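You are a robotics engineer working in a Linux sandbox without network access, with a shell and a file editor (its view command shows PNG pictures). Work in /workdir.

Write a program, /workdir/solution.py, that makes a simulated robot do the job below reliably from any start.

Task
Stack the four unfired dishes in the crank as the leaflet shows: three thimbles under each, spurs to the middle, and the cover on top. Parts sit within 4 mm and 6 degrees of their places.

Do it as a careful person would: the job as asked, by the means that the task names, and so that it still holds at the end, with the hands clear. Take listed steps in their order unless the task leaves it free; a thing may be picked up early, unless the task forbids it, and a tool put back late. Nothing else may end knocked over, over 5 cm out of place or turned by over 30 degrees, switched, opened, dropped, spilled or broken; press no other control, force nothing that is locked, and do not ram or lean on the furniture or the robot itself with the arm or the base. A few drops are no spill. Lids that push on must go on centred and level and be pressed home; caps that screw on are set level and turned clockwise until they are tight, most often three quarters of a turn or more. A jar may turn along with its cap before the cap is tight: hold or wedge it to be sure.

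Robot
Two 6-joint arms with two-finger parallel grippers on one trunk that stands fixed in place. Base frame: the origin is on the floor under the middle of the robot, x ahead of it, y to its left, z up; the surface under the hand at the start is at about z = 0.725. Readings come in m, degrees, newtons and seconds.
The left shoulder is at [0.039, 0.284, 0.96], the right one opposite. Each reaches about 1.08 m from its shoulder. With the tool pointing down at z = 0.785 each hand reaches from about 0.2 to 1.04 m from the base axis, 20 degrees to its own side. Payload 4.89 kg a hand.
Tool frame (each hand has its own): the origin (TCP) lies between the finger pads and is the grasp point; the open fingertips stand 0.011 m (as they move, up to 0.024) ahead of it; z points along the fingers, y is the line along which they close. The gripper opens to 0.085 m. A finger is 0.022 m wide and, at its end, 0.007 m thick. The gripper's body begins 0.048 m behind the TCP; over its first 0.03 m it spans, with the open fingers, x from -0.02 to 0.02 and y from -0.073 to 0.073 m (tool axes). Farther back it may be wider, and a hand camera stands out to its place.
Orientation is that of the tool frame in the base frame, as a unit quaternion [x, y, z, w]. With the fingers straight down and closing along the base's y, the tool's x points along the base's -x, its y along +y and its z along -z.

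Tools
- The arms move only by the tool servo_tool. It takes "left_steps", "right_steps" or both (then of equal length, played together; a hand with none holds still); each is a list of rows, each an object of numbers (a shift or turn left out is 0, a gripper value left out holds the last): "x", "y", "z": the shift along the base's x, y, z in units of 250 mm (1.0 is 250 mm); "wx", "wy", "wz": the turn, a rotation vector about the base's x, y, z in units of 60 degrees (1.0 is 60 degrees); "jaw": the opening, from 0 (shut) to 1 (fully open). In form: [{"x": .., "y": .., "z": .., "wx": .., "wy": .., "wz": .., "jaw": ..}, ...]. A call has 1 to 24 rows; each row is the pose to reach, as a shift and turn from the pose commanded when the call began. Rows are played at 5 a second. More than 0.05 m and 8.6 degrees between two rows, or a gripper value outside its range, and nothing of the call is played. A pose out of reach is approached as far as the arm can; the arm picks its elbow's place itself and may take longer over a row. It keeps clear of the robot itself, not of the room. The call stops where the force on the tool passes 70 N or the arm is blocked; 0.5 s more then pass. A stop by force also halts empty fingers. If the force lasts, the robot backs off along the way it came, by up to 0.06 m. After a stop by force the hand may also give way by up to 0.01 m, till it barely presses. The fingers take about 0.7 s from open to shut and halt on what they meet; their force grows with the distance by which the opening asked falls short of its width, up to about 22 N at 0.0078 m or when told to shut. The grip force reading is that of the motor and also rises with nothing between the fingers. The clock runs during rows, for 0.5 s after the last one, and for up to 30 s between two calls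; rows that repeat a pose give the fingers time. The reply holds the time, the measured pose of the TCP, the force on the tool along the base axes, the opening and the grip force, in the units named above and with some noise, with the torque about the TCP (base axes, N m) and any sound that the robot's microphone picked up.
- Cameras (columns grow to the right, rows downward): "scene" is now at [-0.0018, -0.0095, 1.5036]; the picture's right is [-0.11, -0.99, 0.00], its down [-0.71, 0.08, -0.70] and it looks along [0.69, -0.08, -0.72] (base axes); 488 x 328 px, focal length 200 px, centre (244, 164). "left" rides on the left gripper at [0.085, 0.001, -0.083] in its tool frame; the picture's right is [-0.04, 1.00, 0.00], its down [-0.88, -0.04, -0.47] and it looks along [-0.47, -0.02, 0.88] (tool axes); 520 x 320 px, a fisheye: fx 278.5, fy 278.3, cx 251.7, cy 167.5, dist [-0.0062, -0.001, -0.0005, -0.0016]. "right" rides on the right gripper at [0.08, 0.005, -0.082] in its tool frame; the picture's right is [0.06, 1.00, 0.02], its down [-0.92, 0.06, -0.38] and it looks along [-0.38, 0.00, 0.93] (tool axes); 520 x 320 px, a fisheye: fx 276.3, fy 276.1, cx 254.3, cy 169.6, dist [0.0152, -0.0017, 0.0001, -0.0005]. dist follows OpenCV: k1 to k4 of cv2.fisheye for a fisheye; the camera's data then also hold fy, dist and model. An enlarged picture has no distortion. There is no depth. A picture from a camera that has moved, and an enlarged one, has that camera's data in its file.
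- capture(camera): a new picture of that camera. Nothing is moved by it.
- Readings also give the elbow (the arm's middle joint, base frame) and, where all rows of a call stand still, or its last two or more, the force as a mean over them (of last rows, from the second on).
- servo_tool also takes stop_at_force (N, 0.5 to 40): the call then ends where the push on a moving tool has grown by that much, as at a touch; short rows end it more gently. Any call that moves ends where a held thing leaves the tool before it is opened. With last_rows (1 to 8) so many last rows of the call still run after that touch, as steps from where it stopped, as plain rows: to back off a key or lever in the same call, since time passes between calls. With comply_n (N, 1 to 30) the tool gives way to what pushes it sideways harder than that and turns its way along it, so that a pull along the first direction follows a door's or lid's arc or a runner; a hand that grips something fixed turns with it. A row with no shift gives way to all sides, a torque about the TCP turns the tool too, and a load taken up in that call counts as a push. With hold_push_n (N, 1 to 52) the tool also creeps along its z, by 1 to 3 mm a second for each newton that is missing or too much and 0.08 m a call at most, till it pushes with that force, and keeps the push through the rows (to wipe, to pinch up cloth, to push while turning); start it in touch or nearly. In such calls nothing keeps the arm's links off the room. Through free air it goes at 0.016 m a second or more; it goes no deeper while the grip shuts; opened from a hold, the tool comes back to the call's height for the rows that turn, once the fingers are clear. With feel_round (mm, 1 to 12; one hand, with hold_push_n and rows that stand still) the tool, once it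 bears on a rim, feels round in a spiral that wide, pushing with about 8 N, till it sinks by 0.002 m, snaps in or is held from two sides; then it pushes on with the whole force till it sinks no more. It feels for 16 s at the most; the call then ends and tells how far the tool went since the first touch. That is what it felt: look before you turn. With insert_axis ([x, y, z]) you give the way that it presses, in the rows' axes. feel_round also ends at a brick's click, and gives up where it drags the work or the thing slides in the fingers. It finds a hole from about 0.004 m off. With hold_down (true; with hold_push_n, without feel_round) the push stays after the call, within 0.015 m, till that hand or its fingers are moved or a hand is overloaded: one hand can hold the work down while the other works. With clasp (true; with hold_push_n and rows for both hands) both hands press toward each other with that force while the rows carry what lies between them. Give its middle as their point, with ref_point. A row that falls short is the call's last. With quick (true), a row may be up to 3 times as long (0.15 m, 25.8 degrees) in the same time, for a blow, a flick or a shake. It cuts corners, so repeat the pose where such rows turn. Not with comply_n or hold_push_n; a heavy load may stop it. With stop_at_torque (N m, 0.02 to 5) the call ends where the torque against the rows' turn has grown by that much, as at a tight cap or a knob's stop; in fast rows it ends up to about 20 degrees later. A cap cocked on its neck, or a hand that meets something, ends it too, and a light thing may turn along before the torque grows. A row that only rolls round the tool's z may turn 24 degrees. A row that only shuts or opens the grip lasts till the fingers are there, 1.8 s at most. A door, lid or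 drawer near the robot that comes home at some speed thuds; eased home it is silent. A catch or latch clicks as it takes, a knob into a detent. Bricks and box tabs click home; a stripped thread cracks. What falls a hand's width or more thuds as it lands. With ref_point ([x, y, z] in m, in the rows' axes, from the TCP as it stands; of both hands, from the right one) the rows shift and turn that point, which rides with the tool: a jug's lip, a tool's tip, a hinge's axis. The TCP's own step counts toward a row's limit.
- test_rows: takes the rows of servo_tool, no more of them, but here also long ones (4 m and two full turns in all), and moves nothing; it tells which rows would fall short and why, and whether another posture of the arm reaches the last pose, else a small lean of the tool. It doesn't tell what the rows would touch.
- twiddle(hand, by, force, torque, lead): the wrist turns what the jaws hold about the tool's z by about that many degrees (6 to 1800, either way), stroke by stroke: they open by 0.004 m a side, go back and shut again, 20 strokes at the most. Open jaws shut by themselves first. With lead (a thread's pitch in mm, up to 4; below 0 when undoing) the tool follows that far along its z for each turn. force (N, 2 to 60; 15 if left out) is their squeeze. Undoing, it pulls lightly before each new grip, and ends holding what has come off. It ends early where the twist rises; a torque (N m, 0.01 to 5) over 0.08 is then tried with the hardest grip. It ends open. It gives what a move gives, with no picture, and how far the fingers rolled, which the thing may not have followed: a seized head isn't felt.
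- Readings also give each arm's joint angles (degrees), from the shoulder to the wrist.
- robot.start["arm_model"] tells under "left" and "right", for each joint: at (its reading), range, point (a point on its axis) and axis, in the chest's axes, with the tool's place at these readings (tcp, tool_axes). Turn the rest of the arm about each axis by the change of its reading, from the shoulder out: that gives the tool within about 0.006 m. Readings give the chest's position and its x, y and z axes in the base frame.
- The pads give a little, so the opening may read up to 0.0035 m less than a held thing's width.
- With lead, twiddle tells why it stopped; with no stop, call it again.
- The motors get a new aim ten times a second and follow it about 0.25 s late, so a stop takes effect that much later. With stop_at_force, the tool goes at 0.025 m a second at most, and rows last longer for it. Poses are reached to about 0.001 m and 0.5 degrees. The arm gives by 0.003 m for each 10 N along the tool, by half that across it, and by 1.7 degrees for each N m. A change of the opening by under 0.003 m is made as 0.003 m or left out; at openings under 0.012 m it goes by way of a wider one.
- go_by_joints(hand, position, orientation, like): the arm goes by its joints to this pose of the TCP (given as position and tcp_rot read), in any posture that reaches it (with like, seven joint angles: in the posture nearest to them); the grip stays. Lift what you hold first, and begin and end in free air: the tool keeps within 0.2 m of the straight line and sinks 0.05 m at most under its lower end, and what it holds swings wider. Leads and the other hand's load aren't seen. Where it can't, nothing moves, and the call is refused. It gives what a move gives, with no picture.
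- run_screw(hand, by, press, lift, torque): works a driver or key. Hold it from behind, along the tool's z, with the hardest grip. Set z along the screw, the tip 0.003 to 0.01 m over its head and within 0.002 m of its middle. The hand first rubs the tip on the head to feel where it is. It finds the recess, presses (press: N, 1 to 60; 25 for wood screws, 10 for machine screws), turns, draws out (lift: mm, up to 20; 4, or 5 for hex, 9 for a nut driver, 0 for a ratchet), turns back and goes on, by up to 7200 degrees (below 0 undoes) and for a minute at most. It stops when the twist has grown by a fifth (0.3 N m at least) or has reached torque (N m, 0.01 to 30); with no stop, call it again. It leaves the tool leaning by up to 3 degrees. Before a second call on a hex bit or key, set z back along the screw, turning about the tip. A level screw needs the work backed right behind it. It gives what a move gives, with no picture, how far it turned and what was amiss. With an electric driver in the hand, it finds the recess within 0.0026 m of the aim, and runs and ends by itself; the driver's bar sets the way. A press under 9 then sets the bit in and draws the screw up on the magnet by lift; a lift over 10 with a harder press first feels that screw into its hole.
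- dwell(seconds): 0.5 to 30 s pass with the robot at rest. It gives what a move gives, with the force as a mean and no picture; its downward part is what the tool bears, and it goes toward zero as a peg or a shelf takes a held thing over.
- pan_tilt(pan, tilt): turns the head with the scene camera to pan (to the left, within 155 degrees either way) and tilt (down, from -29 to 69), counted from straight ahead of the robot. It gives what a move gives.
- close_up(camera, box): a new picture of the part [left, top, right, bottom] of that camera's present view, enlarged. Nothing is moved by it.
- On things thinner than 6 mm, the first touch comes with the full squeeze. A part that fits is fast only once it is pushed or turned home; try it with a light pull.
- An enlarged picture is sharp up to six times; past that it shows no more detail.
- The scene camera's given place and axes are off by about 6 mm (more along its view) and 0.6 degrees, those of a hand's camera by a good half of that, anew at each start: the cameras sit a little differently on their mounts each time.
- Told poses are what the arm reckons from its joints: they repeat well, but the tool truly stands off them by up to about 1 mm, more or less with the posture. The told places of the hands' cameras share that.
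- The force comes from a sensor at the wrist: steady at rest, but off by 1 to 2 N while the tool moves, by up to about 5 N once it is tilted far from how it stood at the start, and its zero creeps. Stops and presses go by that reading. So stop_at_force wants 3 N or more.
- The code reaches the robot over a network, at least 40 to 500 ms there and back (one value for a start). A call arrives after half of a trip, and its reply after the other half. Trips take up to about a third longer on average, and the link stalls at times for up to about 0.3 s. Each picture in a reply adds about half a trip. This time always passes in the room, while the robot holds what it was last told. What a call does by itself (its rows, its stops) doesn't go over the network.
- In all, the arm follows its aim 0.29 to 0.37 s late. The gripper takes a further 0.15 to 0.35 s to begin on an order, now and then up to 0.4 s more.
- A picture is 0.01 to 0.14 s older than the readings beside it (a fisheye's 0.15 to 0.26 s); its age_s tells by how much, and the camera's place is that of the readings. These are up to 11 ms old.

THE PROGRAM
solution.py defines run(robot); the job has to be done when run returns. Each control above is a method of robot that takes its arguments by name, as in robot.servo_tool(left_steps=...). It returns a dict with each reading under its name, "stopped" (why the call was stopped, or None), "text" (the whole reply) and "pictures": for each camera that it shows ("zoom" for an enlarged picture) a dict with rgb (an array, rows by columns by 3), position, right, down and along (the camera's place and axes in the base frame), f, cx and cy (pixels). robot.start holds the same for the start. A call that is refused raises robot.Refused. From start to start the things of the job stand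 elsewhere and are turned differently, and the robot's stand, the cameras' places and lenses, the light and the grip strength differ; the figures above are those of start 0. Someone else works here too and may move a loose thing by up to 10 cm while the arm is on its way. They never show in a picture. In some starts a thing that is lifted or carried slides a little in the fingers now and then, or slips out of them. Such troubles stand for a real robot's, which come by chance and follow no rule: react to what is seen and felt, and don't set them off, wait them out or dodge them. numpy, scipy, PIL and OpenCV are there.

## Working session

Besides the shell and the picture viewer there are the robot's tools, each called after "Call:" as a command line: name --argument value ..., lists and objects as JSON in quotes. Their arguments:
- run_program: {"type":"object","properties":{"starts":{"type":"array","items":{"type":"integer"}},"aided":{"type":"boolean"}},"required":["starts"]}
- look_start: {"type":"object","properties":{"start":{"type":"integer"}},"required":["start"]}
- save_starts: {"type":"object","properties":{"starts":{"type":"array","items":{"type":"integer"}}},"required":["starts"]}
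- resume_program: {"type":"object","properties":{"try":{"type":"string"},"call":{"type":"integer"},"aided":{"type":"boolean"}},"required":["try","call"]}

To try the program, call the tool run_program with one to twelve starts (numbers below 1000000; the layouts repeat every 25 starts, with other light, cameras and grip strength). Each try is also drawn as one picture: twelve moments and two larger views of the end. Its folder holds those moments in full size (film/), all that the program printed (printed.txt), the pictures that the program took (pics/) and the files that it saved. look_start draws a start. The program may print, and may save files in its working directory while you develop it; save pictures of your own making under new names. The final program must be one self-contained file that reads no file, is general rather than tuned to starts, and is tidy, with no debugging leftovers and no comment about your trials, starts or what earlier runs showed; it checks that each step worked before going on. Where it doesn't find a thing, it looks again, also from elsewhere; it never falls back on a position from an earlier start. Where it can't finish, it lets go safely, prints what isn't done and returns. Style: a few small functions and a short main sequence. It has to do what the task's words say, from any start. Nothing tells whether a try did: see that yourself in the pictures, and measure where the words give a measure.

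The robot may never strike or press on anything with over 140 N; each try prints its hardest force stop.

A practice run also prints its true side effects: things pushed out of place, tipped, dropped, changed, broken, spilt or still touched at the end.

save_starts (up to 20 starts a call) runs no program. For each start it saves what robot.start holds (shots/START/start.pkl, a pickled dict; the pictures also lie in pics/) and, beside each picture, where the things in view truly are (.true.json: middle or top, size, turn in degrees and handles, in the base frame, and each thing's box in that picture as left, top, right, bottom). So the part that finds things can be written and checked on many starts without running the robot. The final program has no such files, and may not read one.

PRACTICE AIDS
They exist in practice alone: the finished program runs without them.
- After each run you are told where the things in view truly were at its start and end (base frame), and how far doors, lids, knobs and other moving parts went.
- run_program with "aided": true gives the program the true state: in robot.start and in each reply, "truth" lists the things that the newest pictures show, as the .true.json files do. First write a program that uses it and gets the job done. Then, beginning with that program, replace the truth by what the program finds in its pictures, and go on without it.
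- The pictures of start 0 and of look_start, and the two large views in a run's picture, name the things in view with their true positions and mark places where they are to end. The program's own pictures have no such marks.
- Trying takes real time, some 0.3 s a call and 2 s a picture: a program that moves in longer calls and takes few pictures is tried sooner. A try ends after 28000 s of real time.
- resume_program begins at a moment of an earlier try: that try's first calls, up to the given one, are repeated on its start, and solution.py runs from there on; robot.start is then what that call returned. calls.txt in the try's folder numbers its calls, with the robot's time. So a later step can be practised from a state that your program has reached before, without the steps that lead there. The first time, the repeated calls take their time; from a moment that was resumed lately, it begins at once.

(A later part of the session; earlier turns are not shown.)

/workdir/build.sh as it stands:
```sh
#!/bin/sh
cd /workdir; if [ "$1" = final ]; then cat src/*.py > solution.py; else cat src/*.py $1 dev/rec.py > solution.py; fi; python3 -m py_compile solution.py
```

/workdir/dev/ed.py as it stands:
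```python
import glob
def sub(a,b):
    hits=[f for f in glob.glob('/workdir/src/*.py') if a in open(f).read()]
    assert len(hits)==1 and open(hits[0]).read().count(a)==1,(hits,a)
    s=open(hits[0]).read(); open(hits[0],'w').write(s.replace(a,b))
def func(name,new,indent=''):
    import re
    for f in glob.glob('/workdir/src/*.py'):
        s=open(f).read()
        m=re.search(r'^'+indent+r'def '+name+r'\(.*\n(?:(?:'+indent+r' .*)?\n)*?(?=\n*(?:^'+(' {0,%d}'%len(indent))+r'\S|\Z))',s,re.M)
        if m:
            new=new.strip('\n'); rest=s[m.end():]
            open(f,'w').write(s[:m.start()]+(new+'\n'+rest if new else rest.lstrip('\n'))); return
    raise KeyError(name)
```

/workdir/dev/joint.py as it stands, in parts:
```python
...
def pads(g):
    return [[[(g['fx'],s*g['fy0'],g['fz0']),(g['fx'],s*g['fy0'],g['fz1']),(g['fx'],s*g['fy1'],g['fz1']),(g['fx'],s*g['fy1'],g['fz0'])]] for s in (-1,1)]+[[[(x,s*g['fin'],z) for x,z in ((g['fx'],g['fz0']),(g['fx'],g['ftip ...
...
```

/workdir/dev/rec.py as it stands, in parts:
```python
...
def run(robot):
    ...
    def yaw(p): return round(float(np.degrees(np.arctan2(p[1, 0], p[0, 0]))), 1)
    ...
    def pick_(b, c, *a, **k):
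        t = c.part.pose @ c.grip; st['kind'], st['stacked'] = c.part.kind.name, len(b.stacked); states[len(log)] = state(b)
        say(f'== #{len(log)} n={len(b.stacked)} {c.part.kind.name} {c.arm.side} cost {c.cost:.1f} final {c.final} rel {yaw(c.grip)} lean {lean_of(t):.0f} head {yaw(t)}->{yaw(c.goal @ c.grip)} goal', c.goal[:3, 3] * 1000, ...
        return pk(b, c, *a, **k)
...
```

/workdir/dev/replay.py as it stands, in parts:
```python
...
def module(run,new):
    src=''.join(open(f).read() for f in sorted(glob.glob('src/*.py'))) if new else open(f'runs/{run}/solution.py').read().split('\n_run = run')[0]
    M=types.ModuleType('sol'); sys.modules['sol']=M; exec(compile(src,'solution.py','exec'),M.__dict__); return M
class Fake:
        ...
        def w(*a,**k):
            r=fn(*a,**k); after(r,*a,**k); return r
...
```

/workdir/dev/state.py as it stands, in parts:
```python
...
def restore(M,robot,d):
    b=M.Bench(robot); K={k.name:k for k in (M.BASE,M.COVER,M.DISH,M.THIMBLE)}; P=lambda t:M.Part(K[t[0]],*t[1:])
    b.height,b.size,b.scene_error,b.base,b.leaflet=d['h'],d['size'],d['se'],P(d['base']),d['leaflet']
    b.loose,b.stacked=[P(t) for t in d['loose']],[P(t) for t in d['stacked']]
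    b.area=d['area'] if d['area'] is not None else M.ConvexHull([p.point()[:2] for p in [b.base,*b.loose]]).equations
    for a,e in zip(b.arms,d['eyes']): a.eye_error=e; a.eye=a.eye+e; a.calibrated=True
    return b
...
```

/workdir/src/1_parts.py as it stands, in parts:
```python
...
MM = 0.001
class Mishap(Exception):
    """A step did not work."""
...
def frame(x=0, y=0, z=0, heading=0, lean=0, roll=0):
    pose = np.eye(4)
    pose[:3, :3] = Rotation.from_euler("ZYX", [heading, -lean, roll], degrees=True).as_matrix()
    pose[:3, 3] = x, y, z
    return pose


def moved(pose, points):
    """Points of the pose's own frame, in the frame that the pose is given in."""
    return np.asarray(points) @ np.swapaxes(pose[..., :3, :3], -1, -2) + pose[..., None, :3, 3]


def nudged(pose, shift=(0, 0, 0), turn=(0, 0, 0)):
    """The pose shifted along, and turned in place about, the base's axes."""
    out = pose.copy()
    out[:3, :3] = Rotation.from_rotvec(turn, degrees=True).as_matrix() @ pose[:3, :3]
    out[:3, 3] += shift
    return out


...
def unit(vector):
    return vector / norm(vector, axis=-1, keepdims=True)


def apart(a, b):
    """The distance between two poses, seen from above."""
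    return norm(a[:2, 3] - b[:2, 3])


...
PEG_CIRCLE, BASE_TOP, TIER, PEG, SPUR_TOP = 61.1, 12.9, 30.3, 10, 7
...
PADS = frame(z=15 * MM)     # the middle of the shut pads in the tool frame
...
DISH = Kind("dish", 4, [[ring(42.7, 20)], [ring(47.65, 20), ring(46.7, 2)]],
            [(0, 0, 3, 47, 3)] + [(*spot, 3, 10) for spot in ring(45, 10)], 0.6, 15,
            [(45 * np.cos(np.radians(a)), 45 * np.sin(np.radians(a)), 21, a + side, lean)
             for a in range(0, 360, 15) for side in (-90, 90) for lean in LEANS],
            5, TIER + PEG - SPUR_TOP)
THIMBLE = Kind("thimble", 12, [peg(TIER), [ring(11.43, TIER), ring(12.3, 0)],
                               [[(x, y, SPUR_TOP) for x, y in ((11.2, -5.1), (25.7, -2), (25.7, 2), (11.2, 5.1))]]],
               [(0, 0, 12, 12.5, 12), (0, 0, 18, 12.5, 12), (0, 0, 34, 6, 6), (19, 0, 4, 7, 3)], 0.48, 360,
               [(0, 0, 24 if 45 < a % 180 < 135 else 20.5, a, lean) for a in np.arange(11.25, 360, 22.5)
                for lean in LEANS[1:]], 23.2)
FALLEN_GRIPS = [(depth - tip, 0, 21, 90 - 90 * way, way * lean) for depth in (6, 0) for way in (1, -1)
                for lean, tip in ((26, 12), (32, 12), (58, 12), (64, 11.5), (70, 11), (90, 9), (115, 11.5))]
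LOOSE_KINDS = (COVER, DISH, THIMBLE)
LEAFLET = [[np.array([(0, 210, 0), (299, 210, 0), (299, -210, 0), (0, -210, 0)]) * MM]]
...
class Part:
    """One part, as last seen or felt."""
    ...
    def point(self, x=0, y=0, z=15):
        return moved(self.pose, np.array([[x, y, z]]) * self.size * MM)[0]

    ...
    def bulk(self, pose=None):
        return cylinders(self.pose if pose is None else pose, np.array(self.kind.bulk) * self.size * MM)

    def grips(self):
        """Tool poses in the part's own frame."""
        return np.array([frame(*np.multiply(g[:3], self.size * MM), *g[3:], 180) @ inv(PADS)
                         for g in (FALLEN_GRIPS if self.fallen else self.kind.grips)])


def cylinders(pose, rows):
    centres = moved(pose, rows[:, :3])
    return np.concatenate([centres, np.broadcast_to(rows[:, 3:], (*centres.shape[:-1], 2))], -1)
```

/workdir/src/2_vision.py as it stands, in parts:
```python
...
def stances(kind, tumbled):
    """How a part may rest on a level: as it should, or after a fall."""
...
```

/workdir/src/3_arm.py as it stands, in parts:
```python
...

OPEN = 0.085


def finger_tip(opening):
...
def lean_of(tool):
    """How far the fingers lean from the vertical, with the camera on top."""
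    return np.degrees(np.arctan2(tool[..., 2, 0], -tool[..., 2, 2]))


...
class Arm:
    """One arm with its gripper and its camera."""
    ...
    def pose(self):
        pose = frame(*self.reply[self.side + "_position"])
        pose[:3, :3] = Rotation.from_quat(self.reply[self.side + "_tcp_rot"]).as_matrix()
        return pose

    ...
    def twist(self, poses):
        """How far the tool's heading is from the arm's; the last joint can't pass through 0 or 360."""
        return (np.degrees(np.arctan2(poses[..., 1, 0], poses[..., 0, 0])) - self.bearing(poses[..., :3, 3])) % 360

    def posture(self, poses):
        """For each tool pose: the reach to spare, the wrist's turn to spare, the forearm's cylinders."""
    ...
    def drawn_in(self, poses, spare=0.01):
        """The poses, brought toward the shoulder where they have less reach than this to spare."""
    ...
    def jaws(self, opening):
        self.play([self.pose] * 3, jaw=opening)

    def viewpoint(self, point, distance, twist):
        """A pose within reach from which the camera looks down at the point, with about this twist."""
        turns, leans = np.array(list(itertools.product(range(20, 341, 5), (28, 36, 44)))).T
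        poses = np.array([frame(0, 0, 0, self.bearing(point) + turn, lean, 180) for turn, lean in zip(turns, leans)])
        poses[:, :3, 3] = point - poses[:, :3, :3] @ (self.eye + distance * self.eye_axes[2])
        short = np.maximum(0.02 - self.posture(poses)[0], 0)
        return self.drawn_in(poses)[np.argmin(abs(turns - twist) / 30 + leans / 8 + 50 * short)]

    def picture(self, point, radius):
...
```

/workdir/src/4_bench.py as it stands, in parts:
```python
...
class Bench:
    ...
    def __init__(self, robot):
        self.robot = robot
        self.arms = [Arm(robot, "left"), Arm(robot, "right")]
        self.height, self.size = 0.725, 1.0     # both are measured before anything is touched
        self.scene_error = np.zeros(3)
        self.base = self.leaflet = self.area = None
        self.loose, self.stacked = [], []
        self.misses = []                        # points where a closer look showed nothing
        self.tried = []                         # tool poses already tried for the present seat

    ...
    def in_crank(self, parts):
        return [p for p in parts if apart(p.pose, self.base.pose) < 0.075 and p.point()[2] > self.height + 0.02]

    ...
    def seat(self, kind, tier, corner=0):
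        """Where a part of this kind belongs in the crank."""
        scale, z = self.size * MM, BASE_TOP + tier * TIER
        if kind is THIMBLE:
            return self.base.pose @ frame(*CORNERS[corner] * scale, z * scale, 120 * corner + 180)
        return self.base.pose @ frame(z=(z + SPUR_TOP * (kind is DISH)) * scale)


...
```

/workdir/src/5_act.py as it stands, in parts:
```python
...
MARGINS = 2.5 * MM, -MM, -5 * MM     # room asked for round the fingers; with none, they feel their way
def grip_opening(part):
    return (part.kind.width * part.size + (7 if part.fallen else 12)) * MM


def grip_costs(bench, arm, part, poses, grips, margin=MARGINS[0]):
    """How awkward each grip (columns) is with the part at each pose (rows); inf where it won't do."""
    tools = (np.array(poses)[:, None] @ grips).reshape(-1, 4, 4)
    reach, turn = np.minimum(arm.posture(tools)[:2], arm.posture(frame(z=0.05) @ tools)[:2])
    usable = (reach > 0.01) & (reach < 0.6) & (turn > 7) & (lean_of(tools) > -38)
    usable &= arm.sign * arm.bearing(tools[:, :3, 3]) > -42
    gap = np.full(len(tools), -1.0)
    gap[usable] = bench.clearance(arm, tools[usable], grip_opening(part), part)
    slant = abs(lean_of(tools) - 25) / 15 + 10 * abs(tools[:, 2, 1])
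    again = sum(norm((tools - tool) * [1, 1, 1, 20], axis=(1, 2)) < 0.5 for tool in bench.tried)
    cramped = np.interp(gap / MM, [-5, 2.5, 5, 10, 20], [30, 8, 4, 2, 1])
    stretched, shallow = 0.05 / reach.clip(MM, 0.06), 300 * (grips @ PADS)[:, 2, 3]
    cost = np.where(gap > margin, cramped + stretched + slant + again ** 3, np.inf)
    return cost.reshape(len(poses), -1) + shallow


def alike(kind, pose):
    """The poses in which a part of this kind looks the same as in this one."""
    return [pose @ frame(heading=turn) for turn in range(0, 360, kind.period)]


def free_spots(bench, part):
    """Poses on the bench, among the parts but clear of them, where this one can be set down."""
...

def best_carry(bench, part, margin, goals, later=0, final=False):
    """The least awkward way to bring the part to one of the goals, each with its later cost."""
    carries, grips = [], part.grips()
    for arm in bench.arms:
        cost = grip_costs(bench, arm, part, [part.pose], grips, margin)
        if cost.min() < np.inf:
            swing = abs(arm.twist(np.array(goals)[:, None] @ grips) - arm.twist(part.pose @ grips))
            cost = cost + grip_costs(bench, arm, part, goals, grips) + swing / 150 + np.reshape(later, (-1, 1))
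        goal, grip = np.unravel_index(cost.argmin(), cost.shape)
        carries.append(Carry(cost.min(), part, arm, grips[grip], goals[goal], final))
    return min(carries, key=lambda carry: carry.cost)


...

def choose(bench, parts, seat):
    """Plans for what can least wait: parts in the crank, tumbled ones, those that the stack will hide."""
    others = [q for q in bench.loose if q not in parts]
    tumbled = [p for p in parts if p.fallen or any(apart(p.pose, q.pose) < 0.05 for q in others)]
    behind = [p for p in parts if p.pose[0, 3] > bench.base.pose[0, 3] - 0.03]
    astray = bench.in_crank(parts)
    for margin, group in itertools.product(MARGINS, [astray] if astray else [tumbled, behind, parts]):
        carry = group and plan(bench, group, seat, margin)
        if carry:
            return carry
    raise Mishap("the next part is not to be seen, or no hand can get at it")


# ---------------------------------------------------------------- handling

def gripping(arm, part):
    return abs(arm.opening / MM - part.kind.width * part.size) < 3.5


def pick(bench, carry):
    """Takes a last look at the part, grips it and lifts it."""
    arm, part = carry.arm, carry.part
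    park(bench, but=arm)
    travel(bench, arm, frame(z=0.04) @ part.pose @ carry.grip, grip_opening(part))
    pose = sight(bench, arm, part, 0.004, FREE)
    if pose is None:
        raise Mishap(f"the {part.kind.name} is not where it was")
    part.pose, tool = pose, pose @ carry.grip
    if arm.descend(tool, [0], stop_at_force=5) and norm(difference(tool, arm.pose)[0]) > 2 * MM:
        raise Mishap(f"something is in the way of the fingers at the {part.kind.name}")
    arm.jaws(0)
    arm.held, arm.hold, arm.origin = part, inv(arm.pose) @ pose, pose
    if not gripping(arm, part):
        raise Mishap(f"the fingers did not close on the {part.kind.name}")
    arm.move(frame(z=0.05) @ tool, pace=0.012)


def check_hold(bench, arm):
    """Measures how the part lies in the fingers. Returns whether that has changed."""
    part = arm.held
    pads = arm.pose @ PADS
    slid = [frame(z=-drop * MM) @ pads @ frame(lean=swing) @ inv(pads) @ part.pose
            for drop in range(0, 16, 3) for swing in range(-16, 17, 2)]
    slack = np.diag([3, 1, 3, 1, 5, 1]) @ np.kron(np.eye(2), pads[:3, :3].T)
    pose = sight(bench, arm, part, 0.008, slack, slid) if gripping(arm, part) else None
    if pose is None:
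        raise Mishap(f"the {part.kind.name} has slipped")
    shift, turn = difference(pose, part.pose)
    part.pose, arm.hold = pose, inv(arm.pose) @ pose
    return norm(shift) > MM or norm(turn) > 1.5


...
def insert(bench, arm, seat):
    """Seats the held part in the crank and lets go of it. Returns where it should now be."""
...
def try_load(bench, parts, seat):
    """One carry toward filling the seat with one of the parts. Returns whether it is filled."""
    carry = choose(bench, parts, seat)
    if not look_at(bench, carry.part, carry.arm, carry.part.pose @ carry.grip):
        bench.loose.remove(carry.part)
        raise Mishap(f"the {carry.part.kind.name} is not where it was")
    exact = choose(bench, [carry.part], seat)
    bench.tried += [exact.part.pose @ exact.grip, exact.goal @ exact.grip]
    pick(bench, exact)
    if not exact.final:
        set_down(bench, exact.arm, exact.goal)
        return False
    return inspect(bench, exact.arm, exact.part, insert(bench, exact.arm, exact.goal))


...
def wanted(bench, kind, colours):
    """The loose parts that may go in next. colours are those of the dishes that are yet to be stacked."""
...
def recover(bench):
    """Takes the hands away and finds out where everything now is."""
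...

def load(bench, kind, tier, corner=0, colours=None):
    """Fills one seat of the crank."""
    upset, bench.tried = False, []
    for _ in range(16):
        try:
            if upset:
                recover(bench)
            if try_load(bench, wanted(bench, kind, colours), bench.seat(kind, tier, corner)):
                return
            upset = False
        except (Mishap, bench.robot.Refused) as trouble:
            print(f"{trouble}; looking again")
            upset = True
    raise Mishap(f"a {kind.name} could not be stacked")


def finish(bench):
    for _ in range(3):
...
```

```bash
cd /workdir && cat dev/state.py; python3 dev/why.py 032_start130 125 thimble; python3 dev/why.py 032_start130 437 thimble; python3 - <<'E'
import sys; sys.path.insert(0,'dev')
from replay import *
R=Fake('032_start130'); ks=[k for k in R.files if R.log[k[0]][1]['camera']!='scene' and (101<k[0]<125 or 420<k[0]<437)]
print(ks); Image.fromarray(np.hstack([cv2.resize(np.array(Image.open(R.files[k]).convert('RGB')),(520,520)) for k in ks[:2]])).save('v/d.png')
E
```

```text
"""state.py RUN CALL : pickles the bench as it is after the first survey that ends at or after CALL"""
import sys,pickle
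sys.path.insert(0,'dev')
from replay import *
def dump(b):
    P=lambda p:(p.kind.name,p.pose,p.size,p.score,p.colour)
    return dict(h=b.height,size=b.size,se=b.scene_error,base=P(b.base),leaflet=b.leaflet,area=b.area,loose=[P(p) for p in b.loose],stacked=[P(p) for p in b.stacked],eyes=[a.eye_error for a in b.arms])
def restore(M,robot,d):
    b=M.Bench(robot); K={k.name:k for k in (M.BASE,M.COVER,M.DISH,M.THIMBLE)}; P=lambda t:M.Part(K[t[0]],*t[1:])
    b.height,b.size,b.scene_error,b.base,b.leaflet=d['h'],d['size'],d['se'],P(d['base']),d['leaflet']
    b.loose,b.stacked=[P(t) for t in d['loose']],[P(t) for t in d['stacked']]
    b.area=d['area'] if d['area'] is not None else M.ConvexHull([p.point()[:2] for p in [b.base,*b.loose]]).equations
    for a,e in zip(b.arms,d['eyes']): a.eye_error=e; a.eye=a.eye+e; a.calibrated=True
    return b
if __name__=='__main__':
    run,call=sys.argv[1],int(sys.argv[2]); M=module(run,False); R=Fake(run); sv=M.survey
    def survey(b):
        sv(b)
        if R.i>=call: pickle.dump(dump(b),open(f'v/cases/{run}_state.pkl','wb')); print('saved at',R.i); raise End()
    M.survey=survey
    try: M.run(R)
    except End: pass
leaflet [987.8 182.9 718.9] 5.1 h 0.7188702065295483
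[598.9 285.1 718.9] [  0.   0. 100.] 12.0
   left reachable 45 clear 45
     reach 455 turn 21 lean 25 twist 24 gap 30.0
     reach 471 turn 22 lean 35 twist 24 gap 30.0
     reach 475 turn 20 lean 45 twist 24 gap 30.0
     reach 420 turn 36 lean 25 twist 46 gap 30.0
   right reachable 22 clear 22
     reach 125 turn 17 lean 25 twist 339 gap 30.0
     reach 148 turn 16 lean 35 twist 339 gap 30.0
     reach 160 turn 14 lean 45 twist 339 gap 30.0
     reach 165 turn 19 lean 35 twist 25 gap 30.0
   plan (np.float64(17.9), 'left', True, array([777.7,  73.8, 732.4]), np.float64(1.0))
[711.7 304.1 718.9] [  0.   0. 100.] 165.7
   left reachable 45 clear 30
     reach 290 turn 22 lean 35 twist 64 gap 21.9
     reach 286 turn 32 lean 25 twist 63 gap 21.8
     reach 289 turn 12 lean 45 twist 64 gap 19.7
     reach 343 turn 22 lean 45 twist 41 gap 16.2
   right reachable 14 clear 14
     reach 77 turn 19 lean 35 twist 25 gap 21.9
     reach 48 turn 20 lean 25 twist 25 gap 21.8
     reach 95 turn 17 lean 45 twist 25 gap 19.7
     reach 69 turn 41 lean 45 twist 47 gap 13.9
   plan (np.float64(20.2), 'left', True, array([777.7,  73.8, 732.4]), np.float64(1.0))
[718.1 381.3 718.9] [  0.   0. 100.] 17.4
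   left reachable 45 clear 32
     reach 380 turn 49 lean 35 twist 312 gap 17.9
     reach 353 turn 48 lean 25 twist 312 gap 17.9
     reach 319 turn 55 lean 25 twist 290 gap 16.5
     reach 198 turn 34 lean 25 twist 111 gap 14.1
   right reachable 2 clear 1
     reach 21 turn 8 lean 45 twist 345 gap 3.7
     reach 27 turn 23 lean 45 twist 31 gap -5.9
   plan (np.float64(19.9), 'left', True, array([777.7,  73.8, 732.4]), np.float64(1.0))
[617.5  -0.2 718.9] [  0.   0. 100.] -79.2
   left reachable 45 clear 45
     reach 319 turn 41 lean 25 twist 318 gap 30.0
     reach 333 turn 16 lean 25 twist 340 gap 30.0
     reach 329 turn 22 lean 35 twist 26 gap 30.0
     reach 310 turn 23 lean 25 twist 26 gap 30.0
   right reachable 45 clear 45
     reach 191 turn 32 lean 25 twist 266 gap 30.0
     reach 235 turn 31 lean 25 twist 288 gap 30.0
     reach 276 turn 35 lean 25 twist 311 gap 30.0
     reach 287 turn 26 lean 35 twist 311 gap 30.0
   plan (np.float64(18.3), 'left', True, array([777.7,  73.8, 732.4]), np.float64(1.0))
[ 709.2 -266.1  718.9] [  0.   0. 100.] 40.6
   left reachable 15 clear 15
     reach 88 turn 41 lean 35 twist 315 gap 30.0
     reach 63 turn 42 lean 25 twist 315 gap 30.0
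     reach 58 turn 36 lean 45 twist 292 gap 30.0
     reach 31 turn 56 lean 25 twist 292 gap 30.0
   right reachable 45 clear 45
     reach 342 turn 51 lean 25 twist 50 gap 30.0
     reach 367 turn 50 lean 35 twist 51 gap 30.0
     reach 382 turn 40 lean 45 twist 51 gap 30.0
     reach 307 turn 55 lean 25 twist 73 gap 30.0
   plan (np.float64(17.4), 'right', True, array([777.7,  73.8, 732.4]), np.float64(1.0))
[642.8 402.3 718.9] [  0.   0. 100.] -138.0
   left reachable 45 clear 45
     reach 450 turn 24 lean 25 twist 334 gap 30.0
     reach 412 turn 29 lean 35 twist 42 gap 30.0
     reach 432 turn 17 lean 25 twist 19 gap 30.0
     reach 451 turn 16 lean 35 twist 19 gap 30.0
   right reachable 8 clear 8
     reach 33 turn 11 lean 35 twist 344 gap 30.0
     reach 11 turn 25 lean 45 twist 321 gap 26.6
     reach 48 turn 9 lean 45 twist 344 gap 21.9
     reach 12 turn 25 lean 25 twist 29 gap 19.9
   plan (np.float64(18.2), 'left', True, array([777.7,  73.8, 732.4]), np.float64(1.0))
[694.5  -4.9 718.9] [  0.   0. 100.] -90.3
   left reachable 36 clear 36
     reach 233 turn 32 lean 25 twist 35 gap 30.0
     reach 257 turn 8 lean 25 twist 12 gap 30.0
     reach 49 turn 44 lean 25 twist 147 gap 30.0
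     reach 38 turn 52 lean 25 twist 170 gap 30.0
   right reachable 38 clear 38
     reach 262 turn 8 lean 25 twist 348 gap 30.0
     reach 238 turn 32 lean 25 twist 325 gap 30.0
     reach 139 turn 40 lean 45 twist 101 gap 30.0
     reach 157 turn 56 lean 25 twist 101 gap 30.0
   plan (np.float64(18.4), 'left', True, array([777.7,  73.8, 732.4]), np.float64(1.0))
[913.8 102.6 731.1] [-99.2  11.8  -4.2] -6.7
   left reachable 8 clear 0
     reach 44 turn 56 lean -2 twist 185 gap 0.5
     reach 45 turn 56 lean -2 twist 185 gap -3.4
     reach 126 turn 54 lean -22 twist 185 gap -4.4
     reach 145 turn 53 lean -28 twist 185 gap -7.2
   right reachable 16 clear 0
     reach 11 turn 27 lean 22 twist 329 gap -4.4
     reach 11 turn 44 lean -22 twist 149 gap -4.4
     reach 26 turn 40 lean -28 twist 149 gap -7.2
     reach 26 turn 27 lean 28 twist 329 gap -7.2
   plan (np.float64(136.4), 'left', False, array([695. , 220. , 731.3]), np.float64(-0.0))
[ 614.5 -102.1  718.9] [  0.   0. 100.] -61.0
   left reachable 39 clear 39
     reach 268 turn 13 lean 25 twist 343 gap 30.0
     reach 262 turn 25 lean 35 twist 29 gap 30.0
     reach 243 turn 25 lean 25 twist 29 gap 30.0
     reach 169 turn 31 lean 25 twist 74 gap 30.0
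   right reachable 45 clear 45
     reach 299 turn 32 lean 25 twist 292 gap 30.0
     reach 391 turn 19 lean 35 twist 337 gap 30.0
     reach 372 turn 20 lean 25 twist 337 gap 30.0
     reach 377 turn 45 lean 25 twist 45 gap 30.0
   plan (np.float64(18.1), 'left', True, array([777.7,  73.8, 732.4]), np.float64(1.0))
[746.7 338.9 718.9] [  0.   0. 100.] -169.4
   left reachable 45 clear 30
     reach 22 turn 53 lean 45 twist 175 gap 12.3
     reach 65 turn 54 lean 35 twist 175 gap 12.0
     reach 112 turn 54 lean 25 twist 175 gap 12.0
     reach 258 turn 32 lean 25 twist 63 gap 9.2
   right reachable 5 clear 2
     reach 25 turn 21 lean 35 twist 27 gap 4.5
     reach 15 turn 13 lean 35 twist 341 gap 2.9
     reach 44 turn 19 lean 45 twist 27 gap 0.7
     reach 30 turn 11 lean 45 twist 341 gap 0.0
   plan (np.float64(18.9), 'left', True, array([777.7,  73.8, 732.4]), np.float64(1.0))
leaflet [987.8 182.9 718.9] 5.1 h 0.7188702065295483
[913.7 102.6 731.1] [-99.2  11.8  -4.2] -6.8
   left reachable 8 clear 0
     reach 44 turn 56 lean -2 twist 185 gap -10.7
     reach 45 turn 56 lean -2 twist 185 gap -13.3
     reach 126 turn 54 lean -22 twist 185 gap -19.5
     reach 126 turn 54 lean -22 twist 185 gap -24.8
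   right reachable 16 clear 0
     reach 11 turn 27 lean 22 twist 329 gap -19.5
     reach 11 turn 44 lean -22 twist 149 gap -19.5
     reach 26 turn 27 lean 28 twist 329 gap -20.5
     reach 11 turn 27 lean 22 twist 329 gap -22.1
   plan None
[(109, 'zoom')]
```

View /workdir/v/d.png

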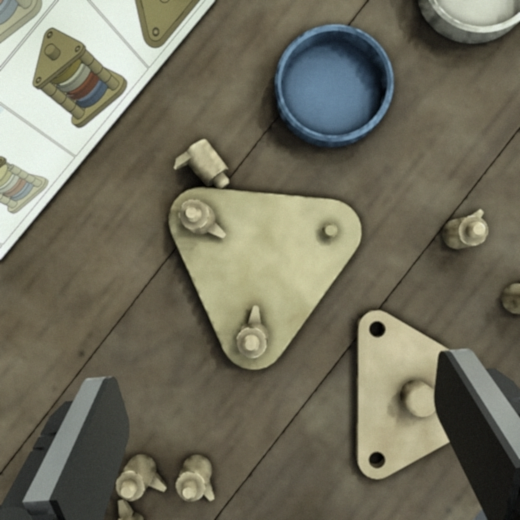

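```bash
cd /workdir && cat > dev/mc.py <<'E'
"""mc.py SEED N : lay a thimble near where it stood, see whether it can be taken"""
import sys,pickle,collections
sys.path.insert(0,'dev')
from state import *
M=module(None,True)
def gap(b,p):
    mine=p.bulk()[:3]; o=np.vstack([q.bulk() for q in [b.base,*b.loose] if q is not p]); o=o[o[:,2]-o[:,4]<b.height+0.012]
    g=(np.linalg.norm(mine[:,None,:2]-o[:,:2],axis=2)-mine[:,None,3]-o[:,3]).min()
    return min(g,(M.moved(np.linalg.inv(b.leaflet),mine[:,:3])[:,2]-mine[:,3]).min())
def cases(seed,n):
    rng=np.random.default_rng(seed); runs=sorted(os.path.basename(d) for d in glob.glob('runs/030_*')+['runs/032_start112'])
    data={r:(Fake(r),pickle.load(open(f'runs/{r}/cases.pkl','rb'))) for r in runs}
    for _ in range(n):
        run=rng.choice(runs); R,(cs,states)=data[run]
        c=rng.choice([c for c in cs if c['who']=='look_at' and c['kind']=='thimble' and c['call'] in states]); b=restore(M,R,states[c['call']])
        p=min(b.loose,key=lambda q:M.apart(q.pose,c['pose']))
        way=M.stances(M.THIMBLE,True)[rng.integers(36)]; d=M.unit(rng.normal(size=2)); o=p.pose[:2,3].copy(); touch=False
        for s in np.arange(0,0.02+abs(rng.normal(0,0.07)),0.001):
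            p.pose=M.frame(*(o+s*d),b.height)@way
            if gap(b,p)<0.0005: touch=True; break
        if gap(b,p)>-0.002: yield run,c['call'],b,p,touch
if __name__=='__main__':
    res=collections.Counter()
    for run,call,b,p,touch in cases(int(sys.argv[1]),int(sys.argv[2])):
        ok=lambda:next((m for m in M.MARGINS if any(M.grip_costs(b,a,p,[p.pose],p.grips(),m).min()<np.inf for a in b.arms)),None)
        now=ok(); b.loose=[q for q in b.loose if q is p or q.kind is not M.THIMBLE]; later=ok(); b.loose=[p]; alone=ok()
        res[now,later,alone]+=1
        if alone is None: print(run,call,len(b.stacked),(p.point()-b.base.pose[:3,3])[:2]*1000,p.point()[:2]*1000,yaw(p.pose),touch)
    print(res)
E
(python3 dev/mc.py 0 250 > /tmp/a.txt 2>&1 & python3 dev/mc.py 1 250 > /tmp/b.txt 2>&1; wait); cat /tmp/a.txt /tmp/b.txt | cut -c1-600
```

```text
032_start112 129 0 [ 127. -172.] [1047.  -159.5] 120.0 False
030_start110 66 1 [213.2 269. ] [1097.6  238.4] -120.0 True
032_start112 129 0 [ 209.9 -168.7] [1129.8 -156.2] -0.0 True
030_start109 94 2 [ 107.6 -144.4] [1003.7  -82.3] -130.0 False
030_start109 294 9 [-30.2  73.1] [865.9 135.3] 150.0 True
030_start106 409 14 [-52.4  72.7] [ 764.5 -107.7] 70.0 False
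030_start110 66 1 [179.5 215.7] [1063.9  185.1] -160.0 False
Counter({(0.0025, 0.0025, 0.0025): 224, (None, None, None): 7, (None, 0.0025, 0.0025): 6, (-0.001, 0.0025, 0.0025): 2, (-0.005, -0.005, 0.0025): 2, (-0.001, -0.001, 0.0025): 2, (-0.005, -0.005, -0.005): 2, (-0.001, -0.001, -0.001): 1})
030_start106 51 0 [107.9 270. ] [924.8  89.6] -110.0 False
032_start112 154 0 [  67.2 -220.3] [ 987.2 -207.8] -60.0 False
032_start112 154 0 [ 126.6 -258.7] [1046.6 -246.2] 70.0 False
030_start102 367 13 [  96.  -120.8] [936.4 -78.2] 110.0 False
032_start112 129 0 [ 128.  -170.3] [1048.  -157.8] 130.0 False
030_start106 140 4 [193.1 230.7] [1010.    50.2] -110.0 True
030_start105 85 1 [172.4 -30.3] [974.  103.5] 130.0 True
030_start108 120 2 [ 118.6 -153.5] [949.8 -46.9] -90.0 False
Counter({(0.0025, 0.0025, 0.0025): 219, (-0.005, -0.005, 0.0025): 9, (None, None, None): 8, (-0.001, -0.001, 0.0025): 3, (None, 0.0025, 0.0025): 3, (-0.005, -0.005, -0.005): 1, (-0.001, 0.0025, 0.0025): 1, (-0.005, 0.0025, 0.0025): 1})
```

```bash
cd /workdir && cat > dev/mc2.py <<'E'
import sys; sys.path.insert(0,'dev')
from mc import *
go=M.grip_opening; n=0
for run,call,b,p,touch in cases(int(sys.argv[1]),int(sys.argv[2])):
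    n+=1; b.loose=[q for q in b.loose if q is p or q.kind is not M.THIMBLE]; M.grip_opening=go
    ok=lambda g:next((k for k,m in enumerate(M.MARGINS) if any(M.grip_costs(b,a,p,[p.pose],g,m).min()<np.inf for a in b.arms)),'-')
    if ok(p.grips()) in (2,'-'):
        row=''
        for s in range(-90,90,15):
            M.grip_opening=lambda part:(min(23.2*abs(np.cos(np.radians(s)))+40*abs(np.sin(np.radians(s))),44)+7)*M.MM
            row+=str(ok(M.frame(z=0.02,roll=s)@M.frame(z=-0.021)@p.grips()))+(' ' if s in(-15,0,-90) else '')
        print(row,run[4:],len(b.stacked),(p.point()[:2]*1000).round(),touch)
print(n)
E
(python3 dev/mc2.py 0 400 > /tmp/a.txt 2>&1 & python3 dev/mc2.py 1 400 > /tmp/b.txt 2>&1; wait); cat /tmp/a.txt /tmp/b.txt | sort -k3,3 -k1,1 | cut -c1-100
```

```text
390
395
- ----- - ----- start110 1 [1051.  215.] False
- ----- - ----- start110 1 [1064.  185.] False
- ----- - ----- start112 0 [1130. -156.] True
- ----- - ----0 start112 0 [1048. -158.] False
- ----- - ---00 start112 0 [1047. -159.] False
- ----- - --100 start106 4 [986.  10.] False
- ----- - 0---- start110 1 [1100.  257.] True
- ----- - 100-- start109 2 [1004.  -82.] False
- ----- - 22-12 start106 4 [1007.   14.] True
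- 2222- - ----- start105 1 [974. 104.] True
0 ----- - ----- start110 1 [1098.  238.] True
0 ----- - 00000 start112 0 [1047. -246.] False
0 000-- - ----- start106 4 [1010.   50.] True
0 000-- - 00000 start102 13 [936. -78.] False
0 00000 - --000 start107 0 [1009.  321.] True
0 00000 - --000 start112 0 [ 987. -208.] False
0 00000 - -0000 start106 4 [933.  84.] False
0 00000 - 00000 start106 0 [925.  90.] False
0 00001 - 00000 start108 2 [950. -47.] False
0 00002 - ---00 start106 14 [ 764. -108.] False
1 ----- - 00000 start109 9 [866. 135.] True
1 2---- - 20000 start102 13 [824. -27.] True
2 ----- - ---2- start109 0 [1017. -131.] True
- ----- 2 2022- start105 1 [962. 270.] True
- --202 2 ----- start103 1 [975.  93.] True
0 00112 2 11111 start101 4 [797. 331.] True
0 00112 2 11111 start102 0 [ 827. -187.] True
0 01111 2 11110 start106 10 [ 653. -162.] True
0 01112 2 11110 start105 4 [658. 462.] True
0 01211 2 12211 start86 2 [876. 146.] True
0 11111 2 11110 start107 14 [814. 165.] True
0 11112 2 11100 start100 0 [817. 182.] False
0 12211 2 22110 start104 6 [890. -14.] True
1 00111 2 11111 start102 6 [620. -49.] True
1 00111 2 11221 start86 2 [872. 148.] True
1 10022 2 10011 start112 4 [ 827. -132.] True
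1 11001 2 11100 start100 13 [ 816. -379.] True
1 11101 2 21101 start106 10 [ 622. -139.] True
2 10001 2 12011 start112 0 [ 883. -227.] True
2 11001 2 21111 start102 6 [614. -53.] True
2 11001 2 21112 start103 5 [906. -86.] True
2 21022 2 ----- start103 1 [982. 100.] True
```

```bash
cd /workdir && grep -E "#(4[5-9]|5[0-9]|6[0-4]|10[6-9]|1[12][0-9]) " runs/032_start112/trace.txt | grep -E "look_at|#6[1-4]|survey" | cut -c1-170; echo; sed -n '/^== #315/,/#354 /p' runs/032_start131/trace.txt | grep -v " t=" | cut -c1-170
```

```text
#58 look_at thimble r s=0.92 [699.1 -99.3 723.9] 101.6 d [-1.6  1.6 -0.2] [ 0.3 -0.2  0.1]
#60 look_at thimble r s=0.87 [ 793.2 -109.   723.9] 135.7 d [-0.6  0.6 -0.3] [ 0.3 -0.2  0.3]
  #61 t=139.9 r [ 827.6 -273.8  804. ] F [-1.2, -1.4, -0.1] w 0.0853 
#62 look_at thimble r s=0.87 [ 860.2 -264.3  724.3] 121.8 d [-0.4 -1.3  0.1] [ 0.3 -0.2 -1. ]
  #63 t=148.3 r [ 447.2 -380.6  804.3] F [-1.1, -0.6, 0.1] w 0.0853 right hand out of reach, approached as far as the arm can: row 18 (row 18: the arm would meet the robo
!! #63 MISHAP the right hand did not get there: it fell short
#129 look_at thimble r s=0.86 [1019.1 -194.9  724.4] -33.3 d [ 2.1 -1.4  0.3] [  0.4  -0.  -45.2]
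#129 survey None b0.78 d0.95 d0.90 d0.87 t0.83 t0.83 d0.77 c0.77 t0.76 t0.76 t0.71 t0.71 t0.67 t0.66 t0.65 t0.64 t1.00 t1.00

== #315 n=10 thimble right cost 17.8 final True rel 146.2 lean 25 head 50.9->170.9 goal [ 759.  -204.   790.2] 24.7
#317 pick thimble r s=0.88 [ 576.6 -545.8  714.8] -95.4 d [-0.  -0.3  0.3] [ 0.  -0.1 -0.1]
#323 check_hold thimble r s=0.78 [ 803.2 -212.1  816.1] 24.9 d [-0.7 -0.5 -0.2] [0.1 0.3 0.2]
#324 take_aim thimble r s=0.74 [ 758.9 -205.7  759.3] 26.1 d [ 0.5 -0.7 -0. ] [-0.  0. -0.]
#328 check_hold thimble r s=0.61 [ 760.9 -205.9  799.8] 24.7 d [ 1.5  0.4 -3.7] [ 1.1 -0.1 -0.1]
#331 check_hold thimble r s=0.63 [ 812.6 -212.8  816. ] 23.3 d [-0.8 -0.5 -0.8] [-0.5  1.9 -1.4]
#332 take_aim thimble r s=0.71 [ 759.1 -205.6  759.4] 26.1 d [ 0.6 -0.7  0.1] [-0. -0.  0.]
#336 check_hold thimble r s=0.55 [ 759.1 -205.1  805.4] 25.1 d [-0.2  0.3  1.3] [ 0.2 -0.7  0.7]
#339 check_hold thimble r s=0.65 [ 825.4 -216.1  846.6] 24.4 d [ 0.1 -0.4 -0. ] [-0.4  0.5 -0.1]
#340 take_aim thimble r s=0.74 [ 759.  -205.7  759.3] 26.1 d [ 0.6 -0.8 -0.1] [-0.  0. -0.]
#344 check_hold thimble r s=0.60 [ 760.1 -205.1  802.7] 26.3 d [ 1.   0.3 -0.3] [-0.  -2.1  1.8]
#347 check_hold thimble r s=0.64 [ 822.3 -224.4  837.2] 23.0 d [-1.4 -0.2  0.8] [-0.2  2.1 -1.7]
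#348 take_aim thimble r s=0.69 [ 758.9 -205.7  759.5] 26.1 d [ 0.4 -0.8  0.1] [-0. -0. -0.]
#352 check_hold thimble r s=0.55 [ 759.8 -206.6  802.6] 25.8 d [ 0.8 -0.7 -1. ] [-0.7 -0.9  1.3]
!! #353 MISHAP the thimble does not go home
```

```bash
cd /workdir && python3 - <<'E'
import sys; sys.path.insert(0,'dev')
from replay import *
M=module(None,True)
for run in ('032_start112','029_start87'):
    R=Fake(run); a=M.Arm(R,'right')
    for i,(n,k,r) in enumerate(R.log):
        if isinstance(r,dict) and 'would meet' in r['text']:
            a.reply=[x[2] for x in R.log[:i] if x[0]=='servo_tool'][-1]; P=a.pose
            T=np.array([M.nudged(P,np.array([w['x'],w['y'],w['z']])*.25,np.array([w['wx'],w['wy'],w['wz']])*60) for w in k['right_steps']])
            print(run,i+1,[l for l in r['text'].split('\n') if 'meet' in l][0][:260],len(T)); print(T[-1][:3,3]*1000,a.twist(T[-1]),M.lean_of(T[-1]),a.posture(T)[0][-9:]*1000,r['right_joint angles'])
E
```

```text
032_start112 63 right hand out of reach, approached as far as the arm can: row 18 (row 18: the arm would meet the robot's body; short by 0.023 m and 2.0 degrees) 21
[ 425.1 -386.6  802.1] 31.656348570020253 27.99999999999999 [553.9 580.6 607.5 634.9 662.7 691.2 691.5 691.5 691.5] [-27.7, 14.3, 0.0, 159.1, 194.0, 70.4, 138.5]
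029_start87 93 right hand out of reach, approached as far as the arm can: row 20 (row 20: the arm would meet the robot's body; short by 0.017 m and 0.0 degrees) 24
[ 416.2 -398.9  803.7] 33.19776333569408 27.999999999999996 [586.9 612.  635.9 657.9 677.2 692.4 702.1 702.1 702.1] [-34.6, -19.0, 0.0, 159.2, 159.3, 69.2, 134.3]
029_start87 130 right hand out of reach, approached as far as the arm can: row 17 (row 17: the arm would meet the robot's body; short by 0.016 m and 0.0 degrees) 21
[ 416.5 -398.5  804.4] 33.15760923481692 27.999999999999996 [586.5 611.6 635.4 657.3 676.6 691.9 701.6 701.6 701.6] [-34.3, -18.7, 0.0, 159.2, 159.8, 69.6, 135.0]
```

```bash
cd /workdir && rm -rf src_bak32 && cp -r src src_bak32 && python3 - <<'E'
import sys; sys.path.insert(0,'dev')
from ed import *
sub("""        short = np.maximum(0.02 - self.posture(poses)[0], 0)
        return self.drawn_in(poses)[np.argmin(abs(turns - twist) / 30 + leans / 8 + 50 * short)]
""","""        reach = self.posture(poses)[0]
        strain = abs(reach - reach.clip(0.02, FOLDED))
        return self.drawn_in(poses)[np.argmin(abs(turns - twist) / 30 + leans / 8 + 50 * strain)]
""")
sub("OPEN = 0.085\n","OPEN = 0.085\nFOLDED = 0.6    # the reach that an arm has to spare when it is bent as far as is safe\n")
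sub("(reach < 0.6)","(reach < FOLDED)")
func('grips','''
    def grips(self):
        """Tool poses in the part's own frame, one set for each width: across and, if fallen, end to end."""
        across = np.array([frame(*np.multiply(g[:3], self.size * MM), *g[3:], 180) @ inv(PADS)
                           for g in (FALLEN_GRIPS if self.fallen else self.kind.grips)])
        return [across, ENDWISE @ across[:len(across) // 2]] if self.fallen else [across]

    def width(self, grip):
        """How wide the part is between the pads."""
        endwise = self.kind is THIMBLE and abs(grip[2, 1]) > 0.7
        return (TIER + PEG if endwise else self.kind.width) * self.size * MM

    def opening(self, grip):
        return self.width(grip) + (7 if self.fallen else 12) * MM
''','    ')
sub("LOOSE_KINDS = (","ENDWISE = frame(2 * MM, 0, 20 * MM, roll=90) @ frame(z=-21 * MM)    # turns those grips by a quarter\nLOOSE_KINDS = (")
func('grip_opening','')
sub("tools[usable], grip_opening(part), part)","tools[usable], part.opening(grips[0]), part)")
sub("""    carries, grips = [], part.grips()
    for arm in bench.arms:
""","""    carries = []
    for arm, grips in itertools.product(bench.arms, part.grips()):
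""")
func('plan','''
def detour(bench, part, seats, margin):
    """The carry to a free spot from which the part gets on best: to a seat or, if fallen, upright."""
    spots = free_spots(bench, part)
    if not spots:
        return None
    lying = np.array([spot[2, 2] < 0.7 for spot in spots])
    then = list(itertools.compress(spots, ~lying)) if part.fallen else seats
    costs = np.hstack([grip_costs(bench, arm, part, spots + then, part.grips()[0]) for arm in bench.arms])
    onward = (costs[:len(spots)] + costs[len(spots):].min(0)).min(1)
    return best_carry(bench, part, margin, spots, onward.clip(0, 100) + 100 * lying)


def plan(bench, parts, seat, margin):
    """The next carry: one of the parts to the seat, or else to a spot where it can be gripped anew."""
    seats = alike(parts[0].kind, seat)
    direct = cheapest(best_carry(bench, part, margin, seats, final=True) for part in parts if not part.fallen)
    return direct or cheapest(detour(bench, part, seats, margin) for part in parts)
''')
sub("""def best_carry(bench""","""def cheapest(carries):
    possible = [carry for carry in carries if carry and carry.cost < np.inf]
    return min(possible, key=lambda carry: carry.cost, default=None)


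def best_carry(bench""")
sub("    return min(carries, key=lambda carry: carry.cost)\n","    return cheapest(carries)\n")
func('choose','''
def choose(bench, parts, seat):
    """Plans for what can least wait: parts in the crank, tumbled ones, those that the stack will hide."""
    astray, fallen = bench.in_crank(parts), [p for p in parts if p.fallen]
    heaped = [p for p in parts if any(apart(p.pose, q.pose) < 0.05 for q in bench.loose if q not in parts)]
    behind = [p for p in parts if p.pose[0, 3] > bench.base.pose[0, 3] - 0.03]
    usual = [*itertools.product(MARGINS[:2], [fallen]), *itertools.product(MARGINS, [heaped, behind, parts])]
    for margin, group in itertools.product(MARGINS, [astray]) if astray else usual:
        carry = group and plan(bench, group, seat, margin)
        if carry:
            return carry
    raise Mishap("the next part is not to be seen, or no hand can get at it")
''')
func('gripping','''
def gripping(arm):
    return abs(arm.opening - arm.held.width(inv(arm.hold))) < 3.5 * MM
''')
sub("if not gripping(arm, part):","if not gripping(arm):")
sub("if gripping(arm, part) else None","if gripping(arm) else None")
sub("part.pose @ carry.grip, grip_opening(part))","part.pose @ carry.grip, part.opening(carry.grip))")
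sub("""    part = arm.held
    arm.jaws(grip_opening(part))
""","""    arm.jaws(arm.held.opening(inv(arm.hold)))
""")
func('load','''
def load(bench, kind, tier, corner=0, colours=None):
    """Fills one seat of the crank. Gives up after twelve carries, or six looks that lead to none."""
    upset, bench.tried = False, []
    for attempt in itertools.count():
        if len(bench.tried) == 12 or attempt == len(bench.tried) + 6:
            raise Mishap(f"a {kind.name} could not be stacked")
        try:
            if upset:
                recover(bench)
            if try_load(bench, wanted(bench, kind, colours), bench.seat(kind, tier, corner)):
                return
            upset = False
        except (Mishap, bench.robot.Refused) as trouble:
            print(f"{trouble}; looking again")
            upset = True
''')
sub("bench.tried += [exact.part.pose @ exact.grip, exact.goal @ exact.grip]","bench.tried.append((exact.part.pose @ exact.grip, exact.goal @ exact.grip))")
sub("""    again = sum(norm((tools - tool) * [1, 1, 1, 20], axis=(1, 2)) < 0.5 for tool in bench.tried)
""","""    again = sum(norm((tools - tool) * [1, 1, 1, 20], axis=(1, 2)) < 0.5 for ends in bench.tried for tool in ends)
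""")
sub("# tool poses already tried for the present seat","# the tool's poses at the ends of each carry for this seat")
E
grep -n "grip_opening" src/*.py; ./build.sh; sed -n 1,12p src/5_act.py
cat > dev/mc3.py <<'E'
import sys; sys.path.insert(0,'dev')
from mc import *
res=collections.Counter()
for run,call,b,p,touch in cases(int(sys.argv[1]),int(sys.argv[2])):
    n=len(b.stacked); seat=b.seat(M.THIMBLE,n//4,n%4); seq=''
    if not touch and np.linalg.norm(p.point()[:2])<0.93 and M.apart(p.pose,b.base.pose)>0.13: continue
    b.loose=[q for q in b.loose if q is p or q.kind is not M.THIMBLE or M.apart(p.pose,q.pose)>0.06]
    for k in range(5):
        try: c=M.choose(b,[p],seat)
        except M.Mishap: seq+='X'; break
        seq+='F' if c.final else ('E' if abs(c.grip[2,1])>.7 else 'L') if c.goal[2,2]<.7 else 'U'
        if c.final: break
        b.tried.append((p.pose@c.grip,c.goal@c.grip)); p.pose=c.goal
    res[seq]+=1
print(res)
E
time (python3 dev/mc3.py 0 200 & python3 dev/mc3.py 1 200; wait)
```

```text
# ---------------------------------------------------------------- choosing grips

MARGINS = 2.5 * MM, -MM, -5 * MM     # room asked for round the fingers; with none, they feel their way


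def grip_costs(bench, arm, part, poses, grips, margin=MARGINS[0]):
    """How awkward each grip (columns) is with the part at each pose (rows); inf where it won't do."""
    tools = (np.array(poses)[:, None] @ grips).reshape(-1, 4, 4)
    reach, turn = np.minimum(arm.posture(tools)[:2], arm.posture(frame(z=0.05) @ tools)[:2])
    usable = (reach > 0.01) & (reach < FOLDED) & (turn > 7) & (lean_of(tools) > -38)
    usable &= arm.sign * arm.bearing(tools[:, :3, 3]) > -42
    gap = np.full(len(tools), -1.0)
Counter({'UF': 34, 'EUF': 10, 'LUF': 3, 'X': 3})
Counter({'UF': 34, 'EUF': 14, 'LUF': 9, 'X': 1})
real	0m27.062s
user	0m47.727s
sys	0m1.960s
```

```bash
cd /workdir && cat > dev/inject2.py <<'E'

INJECT = lambda kind, stacked: 0.7 if not _st['fallen'] else 0
INJECT_MAX, INJECT_ROWS = 4, (5, 12)
_st = dict(fallen=False, last=False)
_grips, _pick, _load = Part.grips, pick, load
Part.grips = lambda self: _grips(self)[1:] if self.fallen and not _st['last'] else _grips(self)
def pick(bench, carry):
    _st['fallen'] = _st['last'] = carry.part.fallen
    return _pick(bench, carry)
def load(bench, kind, *a, **k):
    if kind is DISH: raise Mishap('test over')
    return _load(bench, kind, *a, **k)
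_print = print
print = lambda *a: _print(*a) if 'test drop' not in str(a[0]) else None
E
sed -i "s/rel {yaw(c.grip)} lean/rel {999 if abs(c.grip[2, 1]) > .7 else yaw(c.grip)} lean/" dev/rec.py; ./build.sh dev/inject2.py
```

```text
(no output)
```

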